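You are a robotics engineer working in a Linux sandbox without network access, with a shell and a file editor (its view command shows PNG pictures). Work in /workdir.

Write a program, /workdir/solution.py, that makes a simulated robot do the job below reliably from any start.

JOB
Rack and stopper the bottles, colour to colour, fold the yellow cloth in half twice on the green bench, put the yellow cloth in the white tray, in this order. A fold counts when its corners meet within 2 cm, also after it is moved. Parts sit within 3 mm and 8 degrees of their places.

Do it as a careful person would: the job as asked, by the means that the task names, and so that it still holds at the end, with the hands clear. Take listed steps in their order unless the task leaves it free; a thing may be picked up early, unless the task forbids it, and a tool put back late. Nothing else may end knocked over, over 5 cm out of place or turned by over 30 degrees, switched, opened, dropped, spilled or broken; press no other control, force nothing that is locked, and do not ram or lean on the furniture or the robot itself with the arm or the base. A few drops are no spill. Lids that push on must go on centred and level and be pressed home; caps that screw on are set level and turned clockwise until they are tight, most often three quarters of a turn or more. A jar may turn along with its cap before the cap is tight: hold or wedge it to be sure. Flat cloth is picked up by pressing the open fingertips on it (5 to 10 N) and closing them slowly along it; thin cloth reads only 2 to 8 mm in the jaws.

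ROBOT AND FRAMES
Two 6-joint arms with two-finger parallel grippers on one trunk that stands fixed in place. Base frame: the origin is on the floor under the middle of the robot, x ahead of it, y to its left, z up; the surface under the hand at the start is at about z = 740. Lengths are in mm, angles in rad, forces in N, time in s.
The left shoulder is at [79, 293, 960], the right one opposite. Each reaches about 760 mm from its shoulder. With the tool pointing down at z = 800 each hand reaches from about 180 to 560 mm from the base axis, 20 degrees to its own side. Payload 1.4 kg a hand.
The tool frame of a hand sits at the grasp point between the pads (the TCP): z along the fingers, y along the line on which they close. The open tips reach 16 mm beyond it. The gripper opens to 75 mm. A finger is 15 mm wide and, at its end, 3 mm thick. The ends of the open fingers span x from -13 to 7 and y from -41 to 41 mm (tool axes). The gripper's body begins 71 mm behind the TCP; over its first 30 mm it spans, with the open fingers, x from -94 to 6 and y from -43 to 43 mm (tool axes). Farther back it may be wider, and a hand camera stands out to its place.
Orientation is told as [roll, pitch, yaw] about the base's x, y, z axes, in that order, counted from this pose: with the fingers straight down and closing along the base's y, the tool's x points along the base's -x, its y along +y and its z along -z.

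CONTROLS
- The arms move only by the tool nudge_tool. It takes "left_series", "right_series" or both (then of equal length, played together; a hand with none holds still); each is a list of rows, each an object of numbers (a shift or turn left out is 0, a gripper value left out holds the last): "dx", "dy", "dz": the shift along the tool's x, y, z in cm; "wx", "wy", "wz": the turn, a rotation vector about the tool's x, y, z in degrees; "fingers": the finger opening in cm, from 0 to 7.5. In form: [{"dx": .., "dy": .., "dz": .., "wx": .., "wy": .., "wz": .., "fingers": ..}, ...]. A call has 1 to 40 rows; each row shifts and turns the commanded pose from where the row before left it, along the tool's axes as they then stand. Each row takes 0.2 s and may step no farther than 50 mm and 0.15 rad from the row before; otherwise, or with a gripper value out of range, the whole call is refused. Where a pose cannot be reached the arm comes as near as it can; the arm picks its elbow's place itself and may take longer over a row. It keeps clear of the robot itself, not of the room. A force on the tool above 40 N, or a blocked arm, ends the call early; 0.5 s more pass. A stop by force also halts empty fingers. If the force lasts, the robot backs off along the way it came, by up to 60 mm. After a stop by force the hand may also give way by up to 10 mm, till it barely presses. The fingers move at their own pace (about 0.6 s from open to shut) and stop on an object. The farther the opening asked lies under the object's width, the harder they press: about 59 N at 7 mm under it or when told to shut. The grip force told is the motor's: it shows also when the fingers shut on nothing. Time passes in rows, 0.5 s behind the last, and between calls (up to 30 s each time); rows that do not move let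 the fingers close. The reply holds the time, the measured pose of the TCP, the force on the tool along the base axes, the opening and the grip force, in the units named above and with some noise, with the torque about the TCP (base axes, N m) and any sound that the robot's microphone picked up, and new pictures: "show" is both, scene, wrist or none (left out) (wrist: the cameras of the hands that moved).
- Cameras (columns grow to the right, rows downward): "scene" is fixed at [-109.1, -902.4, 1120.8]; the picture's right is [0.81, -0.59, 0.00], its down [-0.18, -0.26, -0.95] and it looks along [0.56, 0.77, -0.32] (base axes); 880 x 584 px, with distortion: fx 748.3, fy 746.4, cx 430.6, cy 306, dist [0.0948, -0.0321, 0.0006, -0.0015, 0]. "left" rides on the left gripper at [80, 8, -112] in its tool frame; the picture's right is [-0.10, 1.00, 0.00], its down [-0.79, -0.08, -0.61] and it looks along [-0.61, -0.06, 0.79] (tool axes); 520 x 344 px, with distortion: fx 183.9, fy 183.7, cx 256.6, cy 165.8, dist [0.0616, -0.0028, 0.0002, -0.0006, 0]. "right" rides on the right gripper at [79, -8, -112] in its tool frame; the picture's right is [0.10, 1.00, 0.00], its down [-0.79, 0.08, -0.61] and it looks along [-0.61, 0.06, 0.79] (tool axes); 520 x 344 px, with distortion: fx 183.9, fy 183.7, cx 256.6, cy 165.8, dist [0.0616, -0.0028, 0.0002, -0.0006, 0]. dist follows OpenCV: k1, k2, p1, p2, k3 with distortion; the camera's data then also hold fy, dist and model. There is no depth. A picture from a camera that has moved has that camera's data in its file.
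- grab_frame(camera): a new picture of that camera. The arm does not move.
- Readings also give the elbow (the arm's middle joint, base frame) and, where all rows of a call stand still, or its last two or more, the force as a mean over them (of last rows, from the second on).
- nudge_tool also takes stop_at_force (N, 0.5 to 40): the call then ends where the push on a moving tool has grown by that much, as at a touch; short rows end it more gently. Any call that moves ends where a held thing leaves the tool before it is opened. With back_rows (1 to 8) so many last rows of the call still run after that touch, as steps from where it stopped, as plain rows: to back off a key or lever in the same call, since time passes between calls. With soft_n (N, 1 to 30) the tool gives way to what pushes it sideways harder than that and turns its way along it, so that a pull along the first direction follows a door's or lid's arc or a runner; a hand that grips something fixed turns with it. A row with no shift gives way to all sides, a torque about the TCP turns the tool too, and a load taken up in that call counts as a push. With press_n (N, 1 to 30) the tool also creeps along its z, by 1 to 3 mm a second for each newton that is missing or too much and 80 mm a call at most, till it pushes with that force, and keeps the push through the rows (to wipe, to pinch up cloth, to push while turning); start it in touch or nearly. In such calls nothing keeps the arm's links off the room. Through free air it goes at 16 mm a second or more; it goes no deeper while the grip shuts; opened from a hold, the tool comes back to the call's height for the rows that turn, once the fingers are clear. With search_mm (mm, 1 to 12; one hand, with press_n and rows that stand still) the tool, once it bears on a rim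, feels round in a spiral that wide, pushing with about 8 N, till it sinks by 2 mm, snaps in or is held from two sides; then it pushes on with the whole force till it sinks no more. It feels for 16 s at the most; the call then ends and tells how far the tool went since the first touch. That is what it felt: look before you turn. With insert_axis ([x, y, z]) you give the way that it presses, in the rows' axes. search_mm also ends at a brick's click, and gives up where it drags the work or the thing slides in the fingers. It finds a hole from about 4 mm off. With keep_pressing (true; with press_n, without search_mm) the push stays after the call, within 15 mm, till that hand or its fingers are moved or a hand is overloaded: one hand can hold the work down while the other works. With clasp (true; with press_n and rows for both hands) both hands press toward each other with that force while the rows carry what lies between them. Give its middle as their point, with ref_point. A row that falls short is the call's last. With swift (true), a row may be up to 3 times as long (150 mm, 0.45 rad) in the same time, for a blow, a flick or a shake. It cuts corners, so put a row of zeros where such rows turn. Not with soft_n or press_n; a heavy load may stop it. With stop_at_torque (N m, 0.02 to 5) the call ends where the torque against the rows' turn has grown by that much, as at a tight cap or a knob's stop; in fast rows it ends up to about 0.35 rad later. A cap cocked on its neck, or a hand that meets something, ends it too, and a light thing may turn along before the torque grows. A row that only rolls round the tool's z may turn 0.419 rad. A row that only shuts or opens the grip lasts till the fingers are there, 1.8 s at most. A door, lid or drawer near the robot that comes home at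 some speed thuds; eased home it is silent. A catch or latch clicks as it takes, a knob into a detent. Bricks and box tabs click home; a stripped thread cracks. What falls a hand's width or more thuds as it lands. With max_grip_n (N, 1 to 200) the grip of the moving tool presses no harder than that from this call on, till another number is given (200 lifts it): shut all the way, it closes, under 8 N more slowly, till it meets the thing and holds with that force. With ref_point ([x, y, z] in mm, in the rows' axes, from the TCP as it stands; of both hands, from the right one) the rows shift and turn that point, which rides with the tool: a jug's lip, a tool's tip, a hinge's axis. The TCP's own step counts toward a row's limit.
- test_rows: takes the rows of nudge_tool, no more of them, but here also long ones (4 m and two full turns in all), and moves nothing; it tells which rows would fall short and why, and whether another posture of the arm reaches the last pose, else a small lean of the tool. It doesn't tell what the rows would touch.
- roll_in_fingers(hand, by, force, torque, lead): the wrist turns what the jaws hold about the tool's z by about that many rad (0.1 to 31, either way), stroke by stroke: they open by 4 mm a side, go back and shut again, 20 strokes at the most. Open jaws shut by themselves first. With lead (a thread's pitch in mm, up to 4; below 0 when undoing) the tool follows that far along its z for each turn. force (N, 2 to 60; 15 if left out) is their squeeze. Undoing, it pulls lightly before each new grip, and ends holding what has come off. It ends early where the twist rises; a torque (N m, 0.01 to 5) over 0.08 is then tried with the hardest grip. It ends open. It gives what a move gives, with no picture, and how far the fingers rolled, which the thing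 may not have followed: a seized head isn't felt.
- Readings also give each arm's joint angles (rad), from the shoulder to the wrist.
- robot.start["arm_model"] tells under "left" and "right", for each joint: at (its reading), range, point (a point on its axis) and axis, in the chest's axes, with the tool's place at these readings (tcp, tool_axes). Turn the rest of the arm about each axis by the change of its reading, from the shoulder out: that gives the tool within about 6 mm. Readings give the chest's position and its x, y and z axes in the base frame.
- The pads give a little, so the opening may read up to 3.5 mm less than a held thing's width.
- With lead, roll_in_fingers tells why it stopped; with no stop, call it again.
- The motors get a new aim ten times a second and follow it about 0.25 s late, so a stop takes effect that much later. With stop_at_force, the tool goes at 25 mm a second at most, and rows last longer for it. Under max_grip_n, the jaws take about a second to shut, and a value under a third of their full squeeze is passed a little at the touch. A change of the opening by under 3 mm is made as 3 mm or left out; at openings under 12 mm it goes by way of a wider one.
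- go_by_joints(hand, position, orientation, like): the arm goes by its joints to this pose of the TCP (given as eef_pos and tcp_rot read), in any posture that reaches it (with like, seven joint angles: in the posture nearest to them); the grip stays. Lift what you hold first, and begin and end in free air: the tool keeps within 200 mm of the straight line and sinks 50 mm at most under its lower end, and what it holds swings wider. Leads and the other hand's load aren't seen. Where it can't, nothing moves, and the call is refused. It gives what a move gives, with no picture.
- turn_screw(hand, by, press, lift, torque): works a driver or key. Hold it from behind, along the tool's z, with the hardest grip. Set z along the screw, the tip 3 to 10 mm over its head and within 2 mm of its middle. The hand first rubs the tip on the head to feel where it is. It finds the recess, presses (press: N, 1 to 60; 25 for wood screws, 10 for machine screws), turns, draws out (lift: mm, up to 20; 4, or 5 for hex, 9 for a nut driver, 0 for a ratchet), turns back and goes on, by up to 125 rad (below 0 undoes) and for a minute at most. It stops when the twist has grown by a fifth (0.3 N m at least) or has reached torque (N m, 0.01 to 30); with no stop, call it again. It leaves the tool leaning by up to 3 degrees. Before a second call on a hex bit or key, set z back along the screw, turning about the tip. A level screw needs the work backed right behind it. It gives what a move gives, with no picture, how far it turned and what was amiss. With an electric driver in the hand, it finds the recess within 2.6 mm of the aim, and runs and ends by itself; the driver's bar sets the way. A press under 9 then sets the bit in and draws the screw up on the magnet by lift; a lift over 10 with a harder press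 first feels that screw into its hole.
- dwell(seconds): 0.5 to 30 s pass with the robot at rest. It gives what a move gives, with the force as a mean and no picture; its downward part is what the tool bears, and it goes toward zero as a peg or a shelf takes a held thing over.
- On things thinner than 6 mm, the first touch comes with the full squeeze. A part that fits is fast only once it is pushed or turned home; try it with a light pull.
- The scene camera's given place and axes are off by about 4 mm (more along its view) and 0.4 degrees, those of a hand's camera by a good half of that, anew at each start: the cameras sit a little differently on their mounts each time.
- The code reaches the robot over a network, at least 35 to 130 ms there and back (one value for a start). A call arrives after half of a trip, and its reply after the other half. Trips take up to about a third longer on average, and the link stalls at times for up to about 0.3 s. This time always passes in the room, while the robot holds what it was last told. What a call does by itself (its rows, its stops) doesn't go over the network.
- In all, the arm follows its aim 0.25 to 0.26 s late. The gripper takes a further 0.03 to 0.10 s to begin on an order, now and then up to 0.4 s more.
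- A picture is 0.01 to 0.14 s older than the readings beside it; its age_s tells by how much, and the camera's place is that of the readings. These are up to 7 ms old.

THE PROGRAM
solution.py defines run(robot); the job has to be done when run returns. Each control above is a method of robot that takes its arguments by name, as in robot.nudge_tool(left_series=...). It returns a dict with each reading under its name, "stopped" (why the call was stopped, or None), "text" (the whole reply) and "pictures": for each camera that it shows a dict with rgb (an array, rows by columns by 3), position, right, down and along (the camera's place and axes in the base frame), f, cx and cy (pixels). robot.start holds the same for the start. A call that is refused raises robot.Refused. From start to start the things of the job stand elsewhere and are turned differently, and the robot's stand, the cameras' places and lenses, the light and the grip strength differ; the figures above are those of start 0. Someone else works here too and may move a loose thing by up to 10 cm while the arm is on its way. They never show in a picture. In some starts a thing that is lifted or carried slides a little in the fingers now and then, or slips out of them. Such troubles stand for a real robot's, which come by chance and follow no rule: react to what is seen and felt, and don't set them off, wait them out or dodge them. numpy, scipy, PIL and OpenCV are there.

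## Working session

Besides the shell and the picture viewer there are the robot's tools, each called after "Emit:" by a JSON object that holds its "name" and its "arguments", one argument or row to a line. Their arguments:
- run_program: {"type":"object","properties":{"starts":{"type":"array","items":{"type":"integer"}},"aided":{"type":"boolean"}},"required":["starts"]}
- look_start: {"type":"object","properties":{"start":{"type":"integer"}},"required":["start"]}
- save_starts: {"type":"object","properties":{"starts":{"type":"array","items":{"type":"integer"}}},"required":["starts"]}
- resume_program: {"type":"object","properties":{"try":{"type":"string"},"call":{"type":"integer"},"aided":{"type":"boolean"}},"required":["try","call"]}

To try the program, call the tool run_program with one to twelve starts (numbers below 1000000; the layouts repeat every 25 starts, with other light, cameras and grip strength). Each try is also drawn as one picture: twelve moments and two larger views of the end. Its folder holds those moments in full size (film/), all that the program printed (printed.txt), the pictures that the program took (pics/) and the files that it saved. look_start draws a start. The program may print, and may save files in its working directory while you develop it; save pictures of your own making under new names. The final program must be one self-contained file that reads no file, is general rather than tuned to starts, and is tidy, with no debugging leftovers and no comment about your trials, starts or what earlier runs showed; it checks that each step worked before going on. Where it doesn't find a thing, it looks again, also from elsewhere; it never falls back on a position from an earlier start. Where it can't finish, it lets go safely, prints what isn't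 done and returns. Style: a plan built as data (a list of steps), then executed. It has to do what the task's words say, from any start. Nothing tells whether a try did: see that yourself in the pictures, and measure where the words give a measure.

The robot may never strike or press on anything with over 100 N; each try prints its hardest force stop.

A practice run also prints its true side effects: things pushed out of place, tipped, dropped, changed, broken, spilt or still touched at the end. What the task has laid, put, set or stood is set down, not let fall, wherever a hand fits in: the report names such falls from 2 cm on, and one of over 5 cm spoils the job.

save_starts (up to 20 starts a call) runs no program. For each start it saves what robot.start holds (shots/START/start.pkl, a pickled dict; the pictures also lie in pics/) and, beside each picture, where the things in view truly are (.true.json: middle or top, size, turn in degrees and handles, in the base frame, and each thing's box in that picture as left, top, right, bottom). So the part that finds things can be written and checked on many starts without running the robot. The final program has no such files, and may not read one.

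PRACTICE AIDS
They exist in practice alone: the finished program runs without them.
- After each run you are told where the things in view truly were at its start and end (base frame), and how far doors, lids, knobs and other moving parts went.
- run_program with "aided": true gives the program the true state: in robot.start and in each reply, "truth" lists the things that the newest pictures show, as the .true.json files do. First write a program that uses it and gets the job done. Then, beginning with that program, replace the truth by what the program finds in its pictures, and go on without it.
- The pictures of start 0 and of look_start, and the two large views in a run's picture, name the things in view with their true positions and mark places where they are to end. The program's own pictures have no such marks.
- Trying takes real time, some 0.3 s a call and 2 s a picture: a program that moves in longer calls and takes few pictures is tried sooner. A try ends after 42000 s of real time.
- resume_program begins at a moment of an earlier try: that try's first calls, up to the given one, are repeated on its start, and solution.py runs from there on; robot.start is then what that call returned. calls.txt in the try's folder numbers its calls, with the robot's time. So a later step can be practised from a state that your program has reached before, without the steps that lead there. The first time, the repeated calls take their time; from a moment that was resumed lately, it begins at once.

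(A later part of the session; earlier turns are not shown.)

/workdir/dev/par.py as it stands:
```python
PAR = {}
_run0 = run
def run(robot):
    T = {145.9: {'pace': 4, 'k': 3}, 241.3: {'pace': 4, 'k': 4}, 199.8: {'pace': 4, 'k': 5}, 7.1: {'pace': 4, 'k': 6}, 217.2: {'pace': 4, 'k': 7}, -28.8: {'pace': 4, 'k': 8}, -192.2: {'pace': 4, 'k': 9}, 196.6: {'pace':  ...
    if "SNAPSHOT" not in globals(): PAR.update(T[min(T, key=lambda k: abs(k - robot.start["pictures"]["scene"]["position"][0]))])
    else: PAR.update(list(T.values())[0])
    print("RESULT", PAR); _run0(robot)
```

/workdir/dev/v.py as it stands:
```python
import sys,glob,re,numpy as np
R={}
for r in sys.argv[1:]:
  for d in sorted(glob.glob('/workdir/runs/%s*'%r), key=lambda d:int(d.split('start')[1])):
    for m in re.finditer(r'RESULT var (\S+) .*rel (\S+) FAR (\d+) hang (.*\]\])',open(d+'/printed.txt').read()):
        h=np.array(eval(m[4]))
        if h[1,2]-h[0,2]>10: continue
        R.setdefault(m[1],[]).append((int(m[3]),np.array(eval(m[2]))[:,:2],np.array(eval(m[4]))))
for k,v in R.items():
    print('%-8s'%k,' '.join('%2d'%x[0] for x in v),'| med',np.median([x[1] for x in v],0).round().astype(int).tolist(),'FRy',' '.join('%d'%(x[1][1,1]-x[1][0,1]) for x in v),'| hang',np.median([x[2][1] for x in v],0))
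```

Emit:
{"name": "run_program", "arguments": {
  "starts": [3,4,5,6,7,9,10,12],
  "aided": true
}}

```text
start 3: the program ran to its end; ended at 212 s after 92 calls; force stops 0; side effects: bottle cloth is still touched; picture: runs/041_start3/film.png
truly, at the start (base frame, mm): bottle rack middle [440.0, 210.0, 753.0], turned -90.0 degrees; red density bottle middle [641.0, 131.0, 783.0], turned -86.0 degrees; red stopper middle [566.0, 198.0, 765.0], turned -86.0 degrees; blue density bottle middle [631.0, 275.0, 783.0], turned -86.0 degrees; blue stopper middle [571.0, 126.0, 765.0], turned -86.0 degrees; black density bottle middle [636.0, 203.0, 783.0], turned -86.0 degrees; black stopper middle [561.0, 270.0, 765.0], turned -86.0 degrees; yellow cloth middle [514.0, -110.0, 741.0], its own corners [[367.0, -276.0, 741.0], [664.0, -279.0, 742.0], [662.0, 60.0, 741.0], [364.0, 56.0, 746.0]], 100% lying open; green bench top [520.0, -110.0, 740.0], turned -90.0 degrees; cloth tray top [510.0, -440.0, 744.0], turned -90.0 degrees
truly, at the end (base frame, mm): bottle rack middle [440.0, 210.0, 753.0], turned -90.0 degrees; red density bottle middle [641.0, 131.0, 783.0], turned -86.0 degrees; red stopper middle [566.0, 198.0, 765.0], turned -86.0 degrees; blue density bottle middle [631.0, 275.0, 783.0], turned -86.0 degrees; blue stopper middle [571.0, 126.0, 765.0], turned -86.0 degrees; black density bottle middle [636.0, 203.0, 783.0], turned -86.0 degrees; black stopper middle [561.0, 270.0, 765.0], turned -86.0 degrees; yellow cloth middle [380.0, -165.0, 750.0], its own corners [[456.0, -98.0, 741.0], [412.0, -109.0, 754.0], [473.0, -110.0, 741.0], [454.0, -97.0, 743.0]], 25% lying open; green bench top [520.0, -110.0, 740.0],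 turned -90.0 degrees; cloth tray top [510.0, -440.0, 744.0], turned -90.0 degrees; white tray middle [510.0, -440.0, 752.0], turned -90.0 degrees; density bottle leaflet middle [805.0, -110.0, 873.0], turned -90.0 degrees

start 4: the program ran to its end; ended at 265 s after 124 calls; force stops 0; side effects: bottle cloth is still touched; picture: runs/041_start4/film.png
truly, at the start (base frame, mm): bottle rack middle [440.0, 260.0, 753.0], turned -90.0 degrees; red density bottle middle [624.0, 176.0, 783.0], turned -89.0 degrees; red stopper middle [553.0, 247.0, 765.0], turned -89.0 degrees; blue density bottle middle [622.0, 320.0, 783.0], turned -89.0 degrees; blue stopper middle [554.0, 175.0, 765.0], turned -89.0 degrees; black density bottle middle [623.0, 248.0, 783.0], turned -89.0 degrees; black stopper middle [552.0, 319.0, 765.0], turned -89.0 degrees; yellow cloth middle [514.0, -60.0, 741.0], its own corners [[367.0, -226.0, 741.0], [664.0, -229.0, 742.0], [662.0, 110.0, 741.0], [364.0, 106.0, 746.0]], 100% lying open; green bench top [520.0, -60.0, 740.0], turned -90.0 degrees; cloth tray top [510.0, -390.0, 744.0], turned -90.0 degrees
truly, at the end (base frame, mm): bottle rack middle [440.0, 260.0, 753.0], turned -90.0 degrees; red density bottle middle [624.0, 176.0, 783.0], turned -89.0 degrees; red stopper middle [553.0, 247.0, 765.0], turned -89.0 degrees; blue density bottle middle [622.0, 320.0, 783.0], turned -89.0 degrees; blue stopper middle [554.0, 175.0, 765.0], turned -89.0 degrees; black density bottle middle [623.0, 248.0, 783.0], turned -89.0 degrees; black stopper middle [552.0, 319.0, 765.0], turned -89.0 degrees; yellow cloth middle [385.0, -100.0, 752.0], its own corners [[478.0, -53.0, 741.0], [427.0, -95.0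, 742.0], [446.0, -37.0, 750.0], [433.0, -19.0, 743.0]], 25% lying open; green bench top [520.0, -60.0, 740.0], turned -90.0 degrees; cloth tray top [510.0, -390.0, 744.0], turned -90.0 degrees; white tray middle [510.0, -390.0, 752.0], turned -90.0 degrees; density bottle leaflet middle [788.0, -33.0, 873.0], turned -89.0 degrees

start 5: the program ran to its end; ended at 198 s after 91 calls; force stops 0; side effects: bottle cloth is still touched; picture: runs/041_start5/film.png
truly, at the start (base frame, mm): bottle rack middle [440.0, 360.0, 753.0], turned -90.0 degrees; red density bottle middle [620.0, 288.0, 783.0], turned -90.0 degrees; red stopper middle [550.0, 360.0, 765.0], turned -90.0 degrees; blue density bottle middle [620.0, 432.0, 783.0], turned -90.0 degrees; blue stopper middle [550.0, 288.0, 765.0], turned -90.0 degrees; black density bottle middle [620.0, 360.0, 783.0], turned -90.0 degrees; black stopper middle [550.0, 432.0, 765.0], turned -90.0 degrees; yellow cloth middle [514.0, 40.0, 741.0], its own corners [[367.0, -126.0, 741.0], [664.0, -129.0, 742.0], [662.0, 210.0, 741.0], [364.0, 206.0, 746.0]], 100% lying open; green bench top [520.0, 40.0, 740.0], turned -90.0 degrees; cloth tray top [510.0, -290.0, 744.0], turned -90.0 degrees; white tray middle [510.0, -290.0, 752.0], turned -90.0 degrees
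truly, at the end (base frame, mm): bottle rack middle [440.0, 360.0, 753.0], turned -90.0 degrees; red density bottle middle [620.0, 288.0, 783.0], turned -90.0 degrees; red stopper middle [550.0, 360.0, 765.0], turned -90.0 degrees; blue density bottle middle [620.0, 432.0, 783.0], turned -90.0 degrees; blue stopper middle [550.0, 288.0, 765.0], turned -90.0 degrees; black density bottle middle [620.0, 360.0, 783.0], turned -90.0 degrees; black stopper middle [550.0, 432.0, 765.0], turned -90.0 degrees; yellow cloth middle [383.0, -15.0, 745.0], its own corners [[472.0, 42.0, 741.0], [474.0, 35.0, 741.0], [477.0, 39.0, 745.0], [473.0, 42.0, 743.0]], 26% lying open; green bench top [520.0, 40.0, 740.0], turned -90.0 degrees; cloth tray top [510.0, -290.0, 744.0], turned -90.0 degrees; white tray middle [510.0, -290.0, 752.0], turned -90.0 degrees; density bottle leaflet middle [784.0, -31.0, 873.0], turned -89.0 degrees; bottle tray middle [590.0, 360.0, 748.0], turned -90.0 degrees

start 6: the program ran to its end; ended at 186 s after 83 calls; force stops 0; side effects: bottle cloth is still touched; picture: runs/041_start6/film.png
truly, at the start (base frame, mm): bottle rack middle [440.0, 310.0, 753.0], turned -90.0 degrees; red density bottle middle [626.0, 231.0, 783.0], turned -89.0 degrees; red stopper middle [555.0, 303.0, 765.0], turned -89.0 degrees; blue density bottle middle [624.0, 375.0, 783.0], turned -89.0 degrees; blue stopper middle [556.0, 231.0, 765.0], turned -89.0 degrees; black density bottle middle [625.0, 303.0, 783.0], turned -89.0 degrees; black stopper middle [554.0, 375.0, 765.0], turned -89.0 degrees; yellow cloth middle [514.0, -10.0, 741.0], its own corners [[367.0, -176.0, 741.0], [664.0, -179.0, 742.0], [662.0, 160.0, 741.0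], [364.0, 156.0, 746.0]], 100% lying open; green bench top [520.0, -10.0, 740.0], turned -90.0 degrees; cloth tray top [510.0, -340.0, 744.0], turned -90.0 degrees; white tray middle [510.0, -340.0, 752.0], turned -90.0 degrees
truly, at the end (base frame, mm): bottle rack middle [440.0, 310.0, 753.0], turned -90.0 degrees; red density bottle middle [626.0, 231.0, 783.0], turned -89.0 degrees; red stopper middle [555.0, 303.0, 765.0], turned -89.0 degrees; blue density bottle middle [624.0, 375.0, 783.0], turned -89.0 degrees; blue stopper middle [556.0, 231.0, 765.0], turned -89.0 degrees; black density bottle middle [625.0, 303.0, 783.0], turned -89.0 degrees; black stopper middle [554.0, 375.0, 765.0], turned -89.0 degrees; yellow cloth middle [385.0, -68.0, 747.0], its own corners [[469.0, -9.0, 741.0], [449.0, -47.0, 741.0], [479.0, -16.0, 743.0], [476.0, -14.0, 741.0]], 26% lying open; green bench top [520.0, -10.0, 740.0], turned -90.0 degrees; cloth tray top [510.0, -340.0, 744.0], turned -90.0 degrees; white tray middle [510.0, -340.0, 752.0], turned -90.0 degrees; density bottle leaflet middle [794.0, 33.0, 873.0], turned -89.0 degrees; bottle tray middle [595.0, 303.0, 748.0], turned -89.0 degrees

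start 7: the program ran to its end; ended at 311 s after 148 calls; force stops 0; side effects: bottle cloth is still touched; picture: runs/041_start7/film.png
truly, at the start (base frame, mm): bottle rack middle [440.0, 360.0, 753.0], turned -90.0 degrees; red density bottle middle [622.0, 281.0, 783.0], turned -92.0 degrees; red stopper middle [554.0, 355.0, 765.0], turned -92.0 degrees; blue density bottle middle [626.0, 425.0, 783.0], turned -92.0 degrees; blue stopper middle [552.0, 284.0, 765.0], turned -92.0 degrees; black density bottle middle [624.0, 353.0, 783.0], turned -92.0 degrees; black stopper middle [556.0, 427.0, 765.0], turned -92.0 degrees; yellow cloth middle [514.0, 40.0, 741.0], its own corners [[367.0, -126.0, 741.0], [664.0, -129.0, 742.0], [662.0, 210.0, 741.0], [364.0, 206.0, 746.0]], 100% lying open; green bench top [520.0, 40.0, 740.0], turned -90.0 degrees; cloth tray top [510.0, -290.0, 744.0], turned -90.0 degrees; white tray middle [510.0, -290.0, 752.0], turned -90.0 degrees
truly, at the end (base frame, mm): bottle rack middle [440.0, 360.0, 753.0], turned -90.0 degrees; red density bottle middle [622.0, 281.0, 783.0], turned -92.0 degrees; red stopper middle [554.0, 355.0, 765.0], turned -92.0 degrees; blue density bottle middle [626.0, 425.0, 783.0], turned -92.0 degrees; blue stopper middle [552.0, 284.0, 765.0], turned -92.0 degrees; black density bottle middle [624.0, 353.0, 783.0], turned -92.0 degrees; black stopper middle [556.0, 427.0, 765.0], turned -92.0 degrees; yellow cloth middle [348.0, 32.0, 742.0], its own corners [[413.0, -138.0, 741.0], [416.0, -138.0, 744.0], [419.0, 200.0, 742.0], [417.0, 202.0, 741.0]], 52% lying open; green bench top [520.0, 40.0, 740.0], turned -90.0 degrees; cloth tray top [510.0, -290.0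, 744.0], turned -90.0 degrees; white tray middle [510.0, -290.0, 752.0], turned -90.0 degrees; bottle tray middle [594.0, 354.0, 748.0], turned -92.0 degrees; density bottle leaflet middle [801.0, 39.0, 873.0], turned -90.0 degrees

start 9: the program ran to its end; ended at 182 s after 79 calls; force stops 0; side effects: bottle cloth is still touched; picture: runs/041_start9/film.png
truly, at the start (base frame, mm): bottle rack middle [440.0, 310.0, 753.0], turned -90.0 degrees; red density bottle middle [639.0, 221.0, 783.0], turned -87.0 degrees; red stopper middle [565.0, 289.0, 765.0], turned -87.0 degrees; blue density bottle middle [631.0, 365.0, 783.0], turned -87.0 degrees; blue stopper middle [569.0, 217.0, 765.0], turned -87.0 degrees; black density bottle middle [635.0, 293.0, 783.0], turned -87.0 degrees; black stopper middle [561.0, 361.0, 765.0], turned -87.0 degrees; yellow cloth middle [514.0, -10.0, 741.0], its own corners [[367.0, -176.0, 741.0], [664.0, -179.0, 742.0], [662.0, 160.0, 741.0], [364.0, 156.0, 746.0]], 100% lying open; green bench top [520.0, -10.0, 740.0], turned -90.0 degrees; cloth tray top [510.0, -340.0, 744.0], turned -90.0 degrees
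truly, at the end (base frame, mm): bottle rack middle [440.0, 310.0, 753.0], turned -90.0 degrees; red density bottle middle [639.0, 221.0, 783.0], turned -87.0 degrees; red stopper middle [565.0, 289.0, 765.0], turned -87.0 degrees; blue density bottle middle [631.0, 365.0, 783.0], turned -87.0 degrees; blue stopper middle [569.0, 217.0, 765.0], turned -87.0 degrees; black density bottle middle [635.0, 293.0, 783.0], turned -87.0 degrees; black stopper middle [561.0, 361.0, 765.0], turned -87.0 degrees; yellow cloth middle [378.0, -70.0, 748.0], its own corners [[452.0, -7.0, 742.0], [454.0, -15.0, 741.0], [470.0, -12.0, 742.0], [469.0, -11.0, 741.0]], 25% lying open; green bench top [520.0, -10.0, 740.0], turned -90.0 degrees; cloth tray top [510.0, -340.0, 744.0], turned -90.0 degrees; white tray middle [510.0, -340.0, 752.0], turned -90.0 degrees; density bottle leaflet middle [805.0, -10.0, 873.0], turned -90.0 degrees

start 10: the program ran to its end; ended at 219 s after 100 calls; force stops 0; side effects: bottle cloth is still touched; picture: runs/041_start10/film.png
truly, at the start (base frame, mm): bottle rack middle [440.0, 260.0, 753.0], turned -90.0 degrees; red density bottle middle [639.0, 187.0, 783.0], turned -89.0 degrees; red stopper middle [567.0, 257.0, 765.0], turned -89.0 degrees; blue density bottle middle [635.0, 331.0, 783.0], turned -89.0 degrees; blue stopper middle [569.0, 185.0, 765.0], turned -89.0 degrees; black density bottle middle [637.0, 259.0, 783.0], turned -89.0 degrees; black stopper middle [565.0, 329.0, 765.0], turned -89.0 degrees; yellow cloth middle [514.0, -60.0, 741.0], its own corners [[367.0, -226.0, 741.0], [664.0, -229.0, 742.0], [662.0, 110.0, 741.0], [364.0, 106.0, 746.0]], 100% lying open; green bench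 top [520.0, -60.0, 740.0], turned -90.0 degrees; cloth tray top [510.0, -390.0, 744.0], turned -90.0 degrees; white tray middle [510.0, -390.0, 752.0], turned -90.0 degrees
truly, at the end (base frame, mm): bottle rack middle [440.0, 260.0, 753.0], turned -90.0 degrees; red density bottle middle [639.0, 187.0, 783.0], turned -89.0 degrees; red stopper middle [567.0, 257.0, 765.0], turned -89.0 degrees; blue density bottle middle [635.0, 331.0, 783.0], turned -89.0 degrees; blue stopper middle [569.0, 185.0, 765.0], turned -89.0 degrees; black density bottle middle [637.0, 259.0, 783.0], turned -89.0 degrees; black stopper middle [565.0, 329.0, 765.0], turned -89.0 degrees; yellow cloth middle [378.0, -121.0, 752.0], its own corners [[465.0, -64.0, 741.0], [452.0, -72.0, 741.0], [467.0, -68.0, 741.0], [406.0, -51.0, 756.0]], 22% lying open; green bench top [520.0, -60.0, 740.0], turned -90.0 degrees; cloth tray top [510.0, -390.0, 744.0], turned -90.0 degrees; white tray middle [510.0, -390.0, 752.0], turned -90.0 degrees; density bottle leaflet middle [798.0, -44.0, 873.0], turned -90.0 degrees

start 12: the program ran to its end; ended at 205 s after 92 calls; force stops 0; side effects: bottle cloth is still touched; picture: runs/041_start12/film.png
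truly, at the start (base frame, mm): bottle rack middle [440.0, 260.0, 753.0], turned -90.0 degrees; red density bottle middle [644.0, 195.0, 783.0], turned -89.0 degrees; red stopper middle [573.0, 266.0, 765.0], turned -89.0 degrees; blue density bottle middle [642.0, 339.0, 783.0], turned -89.0 degrees; blue stopper middle [574.0, 194.0, 765.0], turned -89.0 degrees; black density bottle middle [643.0, 267.0, 783.0], turned -89.0 degrees; black stopper middle [572.0, 338.0, 765.0], turned -89.0 degrees; yellow cloth middle [514.0, -60.0, 741.0], its own corners [[367.0, -226.0, 741.0], [664.0, -229.0, 742.0], [662.0, 110.0, 741.0], [364.0, 106.0, 746.0]], 100% lying open; green bench top [520.0, -60.0, 740.0], turned -90.0 degrees; cloth tray top [510.0, -390.0, 744.0], turned -90.0 degrees
truly, at the end (base frame, mm): bottle rack middle [440.0, 260.0, 753.0], turned -90.0 degrees; red density bottle middle [644.0, 195.0, 783.0], turned -89.0 degrees; red stopper middle [573.0, 266.0, 765.0], turned -89.0 degrees; blue density bottle middle [642.0, 339.0, 783.0], turned -89.0 degrees; blue stopper middle [574.0, 194.0, 765.0], turned -89.0 degrees; black density bottle middle [643.0, 267.0, 783.0], turned -89.0 degrees; black stopper middle [572.0, 338.0, 765.0], turned -89.0 degrees; yellow cloth middle [384.0, -122.0, 751.0], its own corners [[444.0, -49.0, 742.0], [442.0, -55.0, 741.0], [451.0, -50.0, 743.0], [453.0, -49.0, 741.0]], 21% lying open; green bench top [520.0, -60.0, 740.0], turned -90.0 degrees; cloth tray top [510.0, -390.0, 744.0], turned -90.0 degrees; white tray middle [510.0, -390.0, 752.0], turned -90.0 degrees; density bottle leaflet middle [791.0, -77.0, 873.0], turned -89.0 degrees
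```

```bash
cd /workdir/dev; ./c.sh 041; python3 v.py 041
```

```text
041/3 | {pace:4,k:3} | f1 R7,0 L2,2 | p2 10,23 w4.8 | Trying b45r45 the right arm cannot reach [ 396. -191.  938.] | Trying b45r30 the right arm cannot reach [ 395. -184.  959.] | Trying m45r45 the right arm cannot reach [ 396. -191.  938.] | Trying m45r30 the right arm cannot reach [ 395. -186.  959.] | Trying s45r45 the right arm cannot reach [ 396. -193.  938.]
041/4 | {pace:4,k:4} | f1 R3,-3 L4,-2 | p2 7,22 w2.8 | p2 8,16 w2.8 | p2 14,19 w5.3 | Trying b45r45 the right arm cannot reach [ 407. -127.  951.] | Trying b45r30 the right arm cannot reach [405.  12. 959.] | Trying m45r45 the right arm cannot reach [ 407. -128.  951.] | Trying m45r30 the right arm cannot reach [405.  14. 959.] | Trying s45r45 the right arm cannot reach [ 407. -128.  951.]
041/5 | {pace:4,k:5} | f1 R5,-1 L2,0 | p2 9,24 w4.2 | Trying b45r45 the right arm cannot reach [395.  86. 944.] | Trying b45r30 the right arm cannot reach [393.  88. 945.] | Trying b25r30 the right arm cannot reach [392. 125. 959.] | Trying m45r45 the right arm cannot reach [396.  26. 957.] | Trying m45r30 the right arm cannot reach [394.  42. 959.]
041/6 | {pace:4,k:6} | f1 R6,-2 L4,0 | p2 10,23 w3.2 | Trying b45r30 the right arm cannot reach [394.  43. 952.] | Trying b25r30 the right arm cannot reach [393. 114. 959.] | Trying b45r45 the right arm cannot reach [397. -93. 951.] | Trying m45r45 the right arm cannot reach [397. -93. 951.] | Trying m45r30 the right arm cannot reach [395.  10. 959.]
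041/7 | {pace:4,k:7} | f1 R4,-4 L4,-1 | p2 0,22 w2.7 | p2 -4,15 w2.4 | p2 -1,13 w3.5 | p2 -2,11 w4.2 | Trying b25r30 the right arm cannot reach [368. 139. 959.] | Trying b45r45 the right arm cannot reach [373.  49. 957.] | Trying b45r30 the right arm cannot reach [370.  51. 959.] | Trying m45r45 the right arm cannot reach [373.  50. 957.] | Trying m45r30 the right arm cannot reach [370.  51. 959.]
041/9 | {pace:4,k:9} | f1 R6,-3 L2,1 | p2 8,23 w4.4 | Trying b45r45 the right arm cannot reach [393.  40. 951.] | Trying b45r30 the right arm cannot reach [391.  42. 952.] | Trying b25r30 the right arm cannot reach [390.  97. 959.] | Trying m45r45 the right arm cannot reach [393. -96. 951.] | Trying m45r30 the right arm cannot reach [392.  -2. 959.]
041/10 | {pace:4,k:10} | f1 R6,-2 L2,0 | p2 11,24 w2.9 | Trying b45r30 the right arm cannot reach [396. -13. 959.] | Trying b45r45 the right arm cannot reach [ 398. -152.  951.] | Trying m45r45 the right arm cannot reach [ 398. -152.  951.] | Trying m45r30 the right arm cannot reach [396.  -7. 959.] | Trying s45r45 the right arm cannot reach [ 398. -151.  951.]
041/12 | {pace:4,k:12} | f1 R4,-3 L2,0 | p2 7,23 w3.1 | Trying b45r45 the right arm cannot reach [ 395. -142.  951.] | Trying b45r30 the right arm cannot reach [393.  -2. 959.] | Trying m45r45 the right arm cannot reach [ 395. -142.  951.] | Trying m45r30 the right arm cannot reach [393.   2. 959.] | Trying s45r45 the right arm cannot reach [ 395. -140.  951.]
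b25r30   26 70 60 12 | med [[21, -4], [22, -18], [14, -2]] FRy -7 -13 -21 -7 | hang [  53.5   22.  -150. ]
b25r45   53 71 17 35 338 31 79 10 | med [[4, -4], [17, -19], [6, -2]] FRy -13 -8 -7 -21 2 -16 -19 -7 | hang [  61.5   16.  -150.5]
m25r45   51 67 21 57 339 13 61 12 | med [[-2, -2], [-2, -18], [3, -2]] FRy -20 -12 -14 -56 2 -6 -2 -5 | hang [  59.    17.5 -150.5]
s25r45   42 57 16 339 17 58 14 | med [[-3, -1], [-2, -13], [2, -1]] FRy -11 -27 -13 1 -12 -13 -6 | hang [  54.   15. -152.]
m0r45    62 76  7 340 19 65 13 | med [[-1, -1], [-6, -12], [4, -3]] FRy -11 -42 -7 0 -8 -8 -6 | hang [  51.   -7. -151.]
```

```bash
cd /workdir && ls dev && wc -l dev/m*.py && cat dev/build.sh dev/m.sh dev/c.sh dev/c1.py
```

```text
build.sh
c.sh
c1.py
c2.py
cal1.py
cal2.py
cal3.py
cal4.py
cal5.py
cal6.py
dbg.py
e1.py
e10.py
e11.py
e12.py
e13.py
e14.py
e2.py
e3.py
e4.py
e5.py
e5b.py
e6.py
e6b.py
e7.py
e8.py
e9.py
ed.py
f1.py
f2.py
hooks.py
kin0.py
log0.py
m.sh
m1_base.py
m2_vision.py
m3_world.py
m4_motion.py
m5_bottles.py
m6_cloth.py
m7_plan.py
old
p.sh
par.py
plot.py
poses5.pkl
qc5.pkl
r.sh
raw.py
s.sh
sh.py
t_a.py
t_b.py
t_c.py
t_f.py
t_f2.py
t_ik.py
t_j.py
t_k.py
t_m.py
t_r.py
t_s.py
t_w.py
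t_x.py
two.py
v.py
v.sh
vis0.py
x_cloth.py
  239 dev/m1_base.py
  309 dev/m2_vision.py
  349 dev/m3_world.py
  117 dev/m4_motion.py
  297 dev/m5_bottles.py
  348 dev/m6_cloth.py
   77 dev/m7_plan.py
 1736 total
#!/bin/bash
# build.sh final | build.sh "tail files" [run call]
cd /workdir/dev
if [ "$1" = final ]; then cat m[0-9]_*.py > ../solution.py
else (cat m[0-9]_*.py | sed 's/^def run(robot):/def main(robot):/'; cat hooks.py $1) > ../solution.py; fi
if [ -n "$2" ]; then python3 - $2 $3 >> ../solution.py <<'P'
import sys,pickle,glob,zlib,base64
d=glob.glob('/workdir/runs/%s*'%sys.argv[1])[0]; s=dict(pickle.load(open(d+'/log.pkl','rb'))[0][2]); s.pop('pictures',None)
print('SNAPSHOT = %r'%base64.b64encode(zlib.compress(pickle.dumps((pickle.load(open(d+'/frozen.pkl','rb'))[int(sys.argv[2])],s)))).decode())
P
fi
python3 -m py_compile ../solution.py && wc -l ../solution.py; date
#!/bin/bash
# m.sh "tails" "{start: dict(...), ...}"  : per-start parameters (dev only), keyed by the scene camera's place
cd /workdir/dev; python3 - "$2" > par.py <<'P'
import sys,pickle
d=eval(sys.argv[1]); T={round(float(pickle.load(open('/workdir/shots/%d/start.pkl'%n,'rb'))['pictures']['scene']['position'][0]),1):v for n,v in d.items()}
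print('PAR = {}\n_run0 = run\ndef run(robot):\n    T = %r\n    if "SNAPSHOT" not in globals(): PAR.update(T[min(T, key=lambda k: abs(k - robot.start["pictures"]["scene"]["position"][0]))])\n    else: PAR.update(list(T.values())[0])\n    print("RESULT", PAR); _run0(robot)'%T)
P
./build.sh "par.py $1" $3 $4
#!/bin/bash
# one line per start for cloth runs
python3 - "$@" <<'P'
import sys,glob,re
for r in sys.argv[1:]:
  for d in sorted(glob.glob('/workdir/runs/%s*'%r), key=lambda d:int(d.split('start')[1])):
    t=open(d+'/printed.txt').read().replace('np.float64',''); o=[d.split('/')[-1].replace('_start','/')]
    m=re.search(r'RESULT (\{.*\})',t); o.append(m.group(1).replace("'",'').replace(' ','') if m else '')
    for m in re.finditer(r'RESULT half.*rel \[\[(-?\d+),(-?\d+),.*?\],\[(-?\d+),(-?\d+),.*?\],\[(-?\d+),(-?\d+)',t):
        v=list(map(int,m.groups())); o.append('f1 R%d,%d L%d,%d'%(v[2]-v[0],v[3]-v[1],v[4],v[5]))
    for m in re.finditer(r'RESULT pinch 2 \[\[(\S+), (\S+)\], \[(\S+), (\S+)\]\] (\S+)',t): o.append('p2 %.0f,%.0f w%s'%((float(m[1])+float(m[3]))/2,(float(m[2])-float(m[4]))/2,m[5]))
    for k in ('quarter','scoop','end'):
        for m in re.finditer(r'RESULT %s(.*)rel (\S+) FAR (\d+)'%k,t):
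            o.append('%s %s'%(k[0].upper(),m[3])+(' '+re.sub(r',-?\d+\]',']',m[2])[1:-1] if k!='scoop' else '')+(' h%.0f'%float(re.search(r'\] (\S+) at',m[1])[1]) if k=='quarter' else ''))
    o+= [l[:110] for l in t.split('\n') if re.search('^Trying|Error|^Not done|FAILED|MOVED',l)][:5]
    print(' | '.join(o))
P
def main(robot):
    cell = Cell(robot); find_parts(cell); go_on(cell, 7)
```

```bash
cd /workdir/dev && cat m6_cloth.py
```

```text
# ---------------------------------------------------------------- the cloth

TIP = np.array([5.0, 0.0, 16.0])
PINCH_OPENING, SCOOP_OPENING, SIDE_INSET, HEM_INSET = 42.0, 36.0, 20.0, 44.0
EVERYTHING = ("ring", "bottle", "stopper", "tray", "corner")


def tip_at(point, height, tilt, heading, roll=0.0, tip=TIP):
    """The tool's pose with its fingertips over a point, this high over the bench."""
    axes = aim(tilt, heading, roll)
    return pose(np.r_[point[:2], BENCH + height] - axes @ tip, axes)


def tip_of(arm):
    return apply(arm.pose, TIP)


def least_tilt(arm, poses_for):
    """The steepest lean of the fingers at which the arm reaches all the poses."""
    for tilt in range(10, 45, 5):
        if all(arm.room(goal) > 14 for goal in poses_for(tilt)):
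            return tilt
    raise Trouble(f"the cloth is out of the {arm.side} arm's reach")


def cloth_size(world):
    """The cloth's depth away from the robot and its width."""
    near_right, far_right, far_left, near_left = world.cloth
    return np.linalg.norm([far_right + far_left - near_right - near_left,
                           near_left + far_left - near_right - far_right], axis=1) / 2


def cloth_heading(world):
    near_right, far_right, far_left, near_left = world.cloth
    return bearing(near_left + far_left - near_right - far_right) - 90


def find_tray(cell):
    """Find the white tray and look at it from several sides, which also tells how the right arm is off."""
    arm, tray = cell.right, cell.world["white tray"]
    cell.rise(arm, BENCH + 170)
    for y in (-380, -260, -480, -140):
        cell.move(arm, pose([400, y, BENCH + 210], aim(12, 0)), fingers=75)
        cell.look(arm, EVERYTHING)
        if tray.seen:
            break
    else:
        raise Trouble("cannot find the white tray")
    for back, left, height, tilt, heading in ((110, -50, 150, 5, 40), (50, 70, 170, 20, -40), (120, 100, 190, 15, 15)):
        goal = pose(tray.foot + [-back, left, height], aim(tilt, heading))
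        if arm.room(goal) > 8:
            cell.move(arm, goal)
            cell.look(arm, EVERYTHING)


def find_cloth(cell, arm, looks=1):
    """Look at the cloth from one place after another until each corner was seen."""
    world = cell.world
    for corner in world.corners:
        corner.sightings = 0
    cell.rise(arm, BENCH + 170)
    for ahead, aside in ((20, 0.3), (-10, 0), (50, 0.15), (-40, 0.45), (80, 0), (20, -0.15), (-70, 0.2), (20, 0.6)):
        x, y = world.cloth_edge
        spot = np.array([max(x + ahead, 255), y + aside * (arm.base[1] - y), BENCH + 190])
        goal = pose(spot, aim(20, 0, -np.clip((arm.base[1] - spot[1]) / 25, -15, 15)))
        if arm.room(goal) > 8:
            cell.move(arm, goal, fingers=12)
            rim = cell.look(arm, EVERYTHING).cloth_rim()[0]
            if len(rim):
                world.cloth_edge = rim[:, 0].min(), (rim[:, 1].min() + rim[:, 1].max()) / 2
            if all(corner.sightings >= looks for corner in world.corners):
                return
    if not all(corner.sightings for corner in world.corners):
        raise Trouble("cannot find the corners of the cloth")


def find_cloth_and_tray(cell):
    world = cell.world
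    world.forget_cloth()
    world.cloth_edge = world.cloth_edge or tuple(world["blue ring"].foot[:2] - [70, 320])
    cell.park(cell.right)
    find_cloth(cell, cell.left)
    cell.park(cell.left)
    find_tray(cell)
    cell.park(cell.right)


def cloth_is(world, shares, tolerance):
    """Whether the cloth's depth and width are these shares of what they were when it lay open."""
    return np.all(np.abs(cloth_size(world) - world.flat_size * shares) < tolerance)


def check_flat(cell):
    """The cloth must lie open, as a rectangle."""
    world = cell.world
    if not (world.cloth_known and world["white tray"].known):
        raise Trouble("the cloth or the tray was not found")
    near_right, far_right, far_left, near_left = world.cloth
    world.flat_size = cloth_size(world)
    print("RESULT flat", cloth_size(world), cloth_heading(world), world["white tray"].place)
    if np.linalg.norm(near_right + far_left - far_right - near_left) > 25 or world.flat_size.min() < 150:
        raise Trouble("the cloth does not lie open")


def check_halved(cell):
    find_cloth(cell, cell.right)
    print("RESULT half", cloth_size(cell.world), cloth_heading(cell.world), spread())
    if not cloth_is(cell.world, (0.5, 1), (14, 25)):
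        raise Trouble("the cloth does not lie folded in half")


def check_quartered(cell):
    find_cloth(cell, cell.right, 2)
    print("RESULT quarter", cloth_size(cell.world), cloth_heading(cell.world), spread())
    if not cloth_is(cell.world, (0.5, 0.5), (25, 25)):
        raise Trouble("the cloth does not lie folded in four")


def check_in_tray(cell):
    """All that is seen of the cloth must lie within the tray's rim."""
    arm, tray = cell.right, cell.world["white tray"]
    cell.rise(arm, BENCH + 170)
    spot = tray.foot + [-90, 20, 190]
    cell.move(arm, pose(spot, aim(15, 0)), fingers=12)
    rim = cell.look(arm, ["tray"]).cloth_rim(BENCH + TRAY_FLOOR + 5)[0]
    inside = np.all(np.abs(apply(inverse(tray.frame), rim)[:, :2]) < TRAY_HALF, axis=1)
    print("RESULT end", len(rim), inside.mean(), spread())
    if len(rim) < 100 or inside.mean() < 0.98:
        raise Trouble("the cloth does not lie within the tray")


def press_on(cell, spots, tilts, force):
    """Set the open fingertips on the cloth and press; spots() tells each hand's point and heading."""
    world, arms = cell.world, list(tilts)
    drift = {arm: np.zeros(2) for arm in arms}

    def goals(height, roll=0):
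        return {arm: tip_at(point - drift[arm], height, tilts[arm], heading, -roll * np.sin(np.radians(heading)))
                for arm, (point, heading) in spots().items() if arm in arms}

    for height, roll in ((130, 15), (70, 5), (30, 0)):
        cell.move_both(goals(height, roll), fingers=PINCH_OPENING)
        cell.look_both(arms, EVERYTHING)
        if not world.cloth_known:
            raise Trouble("the cloth has moved")
    for attempt in range(8):
        cell.move_both(goals(10), step=10)
        cell.move_both(goals(1), step=4, free=False)
        cell.push(arms, force)
        for arm in arms:
            world.touch(arm, TIP, BENCH + 1.5, 1.5)
        cell.look_both(arms, ["corner"])
        misses = {arm: tip_of(arm)[:2] - point for arm, (point, _) in spots().items()}
        arms = [arm for arm in arms if abs(misses[arm] @ arm.pose[:2, 1]) > 1.8 + 0.2 * attempt
                or np.linalg.norm(misses[arm]) > 7]
        if not arms:
            return cell.push(list(tilts), force)
        for arm in arms:
            drift[arm] += 0.6 * misses[arm]
        cell.push(arms, 0)
        cell.move_both({arm: shifted(arm.pose, UP * 25) for arm in arms}, step=10)
    raise Trouble("cannot set the fingers on the middle of the cloth")


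def closing(opening):
    """Openings that shut the fingers slowly."""
    return [*np.linspace(opening, 12, int((opening - 12) / 3.3) + 1)[1:], 6, 0]


def shut_on_cloth(cell, rows, least):
    """Play rows that shut the fingers; they must end with at least this much cloth between them."""
    try:
        cell.send({arm: series + [{}, {}] for arm, series in rows.items()}, max_grip_n=200)
    except Trouble:
        cell.grip(rows, 0, rows=4)
    if min(arm.width for arm in rows) < least:
        raise Trouble("the fingers did not get hold of the cloth")


def rubbing(openings, pace=2):
    """Rows that take the fingers through these openings while the hand stays in place."""
    return [row for width in openings
            for row in [{"fingers": width / 10, "dz": 0.001}, {"dz": -0.001}] + [{}] * (pace - 2)]


def pinch(cell, arms, least):
    """Gather a ridge of cloth between the pressing fingers."""
    cell.world.forget_cloth([corner.place[2] - BENCH for corner in cell.world.corners])
    shut_on_cloth(cell, dict.fromkeys(arms, rubbing(closing(PINCH_OPENING), PAR.get('pace', 2))), least)


def smooth_out(cell, arm):
    """Undo a pinch: the pressing fingers open and draw the ridge flat."""
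    cell.push([arm], 7)
    with suppress(Trouble):
        cell.send({arm: rubbing(np.arange(6, PINCH_OPENING + 12, 3.3))})
    cell.push([arm], 0)
    cell.rise(arm, BENCH + 100, step=12)
    cell.world.forget_cloth((5, 3, 3, 5))


def expect_cloth(cell, shares, tolerance):
    """Look for the cloth if it was handled since; it must lie as the step needs it."""
    if not cell.world.cloth_known:
        find_cloth(cell, cell.right)
    if not cloth_is(cell.world, shares, tolerance):
        raise Trouble("the cloth lies rumpled")


def fold_lengthwise(cell):
    """With both hands, lift the cloth by its middle line and lay it down with the crease toward the robot."""
    world, left, right = cell.world, cell.left, cell.right

    def spots():
        near_right, far_right, far_left, near_left = world.cloth
        heading = cloth_heading(world)
        inward = SIDE_INSET * toward(heading + 90)
        return {left: ((near_left + far_left) / 2 - inward, heading - 90),
                right: ((near_right + far_right) / 2 + inward, heading + 90)}

    def course(arm, point, heading, tilt):
        side = 1 if arm is left else -1
        y = world.cloth[:, 1].mean() + side * span / 2
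        return [tip_at(point, 30, tilt, heading), tip_at(point, 100, tilt, heading, 12 * side)] + [
            tip_at((x, y), height, tilt, -90 * side, roll * side) for x, height, roll in
            ((505, 160, 20), (505, 160, 20), (490, 132, 20), (440, 122, 20), (380, 90, 15), (290, 10, 0))]

    expect_cloth(cell, (1, 1), (45, 25))
    cell.park(left, right)
    span = cloth_size(world)[1] - 2 * SIDE_INSET
    tilts = {arm: least_tilt(arm, lambda tilt: course(arm, *spot, tilt)) for arm, spot in spots().items()}
    press_on(cell, spots, tilts, 6)
    before, headings = world.cloth, {arm: heading for arm, (_, heading) in spots().items()}
    span = np.linalg.norm(tip_of(left) - tip_of(right))
    courses = {arm: course(arm, tip_of(arm), headings[arm], tilts[arm]) for arm in tilts}
    pinch(cell, tilts, 1.2)
    world.ridge_width = right.width
    cell.look_both(tilts, ["corner"])
    print("RESULT pinch 1", (world.cloth - before).round(1).tolist(), left.width, right.width)
    cell.push(tilts, 0)
    cell.trace([dict(zip(courses, station)) for station in zip(*courses.values())])
    cell.grip(tilts, 24)
    world.forget_cloth((5, 3, 3, 5))
    world.cloth_edge = tuple((tip_of(left) + tip_of(right))[:2] / 2)
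    cell.move_both({arm: shifted(arm.pose, UP * 100) for arm in tilts}, step=12)
    cell.look_both(tilts, ["corner"])
    cell.park(left, right)


def pinch_both_layers(cell, arm, inset, tilt):
    """Pinch the middle of the doubled cloth near its hems; True if both layers came up in one clean ridge."""
    world = cell.world

    def spots():
        heading = cloth_heading(world)
        return {arm: (world.cloth[1:3].mean(0) - inset * toward(heading), heading)}

    press_on(cell, spots, {arm: tilt}, PAR.get('force', 7))
    before, heading = world.cloth, cloth_heading(world)
    pinch(cell, [arm], 1.2)
    cell.look(arm, ["corner"])
    print("RESULT pinch 2", (world.cloth - before)[1:3].round(1).tolist(), arm.width, tilt)
    # Behind a clean ridge the crease stays flat, so that the ends of the cloth swing outward.
    swing = (world.cloth - before)[1:3].mean(0) @ toward(heading)
    return swing > 3 and arm.width > world.ridge_width + 0.5


def fold_across(cell):
    """With the right hand, lift the doubled cloth by its middle and lay it down with the crease to the right."""
    world, arm = cell.world, cell.right

    def course(point, heading, tilt):
        return [tip_at(point, 30, tilt, heading), tip_at(point + [0, 20], 120, tilt, heading, 10)] + [
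            tip_at(point + [0, y], height, tilt, 0, roll) for y, height, roll in
            PAR.get('lay', ((70, 185, 30), (110, 180, 30), (100, 158, 30), (-15, 135, 30), (-135, 12, 30)))]

    cell.move(cell.left, pose([230, 480, BENCH + 200], aim(10, 30)))
    for inset in PAR.get('hem', (40, 44, 37, 48)):
        expect_cloth(cell, (0.5, 1), (20, 60))
        heading = cloth_heading(world)
        tilt = least_tilt(arm, lambda tilt: course(world.cloth[1:3].mean(0) - inset * toward(heading), heading, tilt))
        if pinch_both_layers(cell, arm, inset, tilt):
            break
        smooth_out(cell, arm)
    else:
        raise Trouble("cannot take both layers of the cloth")
    cell.push([arm], 0)
    for station in course(tip_of(arm)[:2], heading, tilt):
        cell.trace([{arm: station}], step=9)
        print("RESULT way", tip_of(arm).round(), (true_corners() - tip_of(arm) * [1, 1, 0] - UP * BENCH).round().astype(int).tolist(), arm.width)
    print("RESULT laid", spread())
    cell.grip([arm], 24)
    world.forget_cloth((12, 9, 5, 7))
    world.cloth_edge = tuple(tip_of(arm)[:2] + [-75, 80])
    cell.rise(arm, BENCH + 125, step=12)


def scoop(cell, arm, foot, heading, tilt):
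    """Slide the lower finger under the raised crease and shut the upper one on it."""
    def lower_tip(width):
        return TIP - [0, width / 2 + 3, 0]

    def at(back, height, width=SCOOP_OPENING):
        return tip_at(foot - back * toward(heading + 90), height, tilt, heading, 35, lower_tip(width))

    cell.move(arm, at(24, 50), fingers=SCOOP_OPENING)
    cell.move(arm, at(24, 8), step=10)
    cell.move(arm, at(24, 0), step=4, free=False)
    cell.push([arm], 3)
    cell.world.touch(arm, lower_tip(SCOOP_OPENING), BENCH, 0.5)
    cell.push([arm], 0)
    cell.move(arm, at(24, 8), step=4)
    cell.move(arm, at(17, 4), at(0, 2.7), step=4, free=False)
    widths = closing(SCOOP_OPENING)
    postures, leads = arm.plan([at(0, 4 - 2 * width / SCOOP_OPENING, width) for width in widths for _ in range(2)])
    rows, arm.lead = arm.rows_to(postures, leads), leads[-1]
    for row, width in zip(rows[::2], widths):
        row["fingers"] = width / 10
    cell.world.forget_cloth((12, 9, 5, 7))
    shut_on_cloth(cell, {arm: rows}, 1.2)


def lay_in_tray(cell):
    """Take the folded cloth by its crease and draw it over the rim into the tray."""
    world, arm, tray = cell.world, cell.right, cell.world["white tray"]
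    expect_cloth(cell, (0.5, 0.5), (30, 30))
    near_right, far_right = world.cloth[:2]
    heading = bearing(far_right - near_right)
    foot = far_right - HEM_INSET * toward(heading) + 8 * toward(heading + 90)
    along = (np.degrees(tray.place[3]) + 45) % 90 - 45
    middle = tray.foot[:2] + (60 - HEM_INSET) * toward(along)

    def course(tilt):
        return [tip_at(foot, 40, tilt, heading, 35), tip_at(foot + [0, 50], 120, tilt, heading, 30)] + [
            tip_at(middle + y * toward(along + 90) - x * toward(along), height, tilt, along, roll) for x, y, height, roll in
            ((80, 240, 178, 25), (0, 215, 178, 25), (0, 190, 165, 25), (0, 100, 145, 20), (0, 20, 95, 15), (0, -75, 20, 15))]

    tilt = least_tilt(arm, course)
    scoop(cell, arm, foot, heading, tilt)
    print("RESULT scoop", heading, arm.width, tilt, spread())
    for station in course(tilt):
        cell.trace([{arm: station}], step=10)
        print("RESULT tway", tip_of(arm).round(), (true_corners() - tip_of(arm) * [1, 1, 0] - UP * BENCH).round().astype(int).tolist(), arm.width)
    cell.grip([arm], 26)
    world.forget_cloth((13, 13, 8, 8))
    cell.rise(arm, BENCH + 100, step=12)
```

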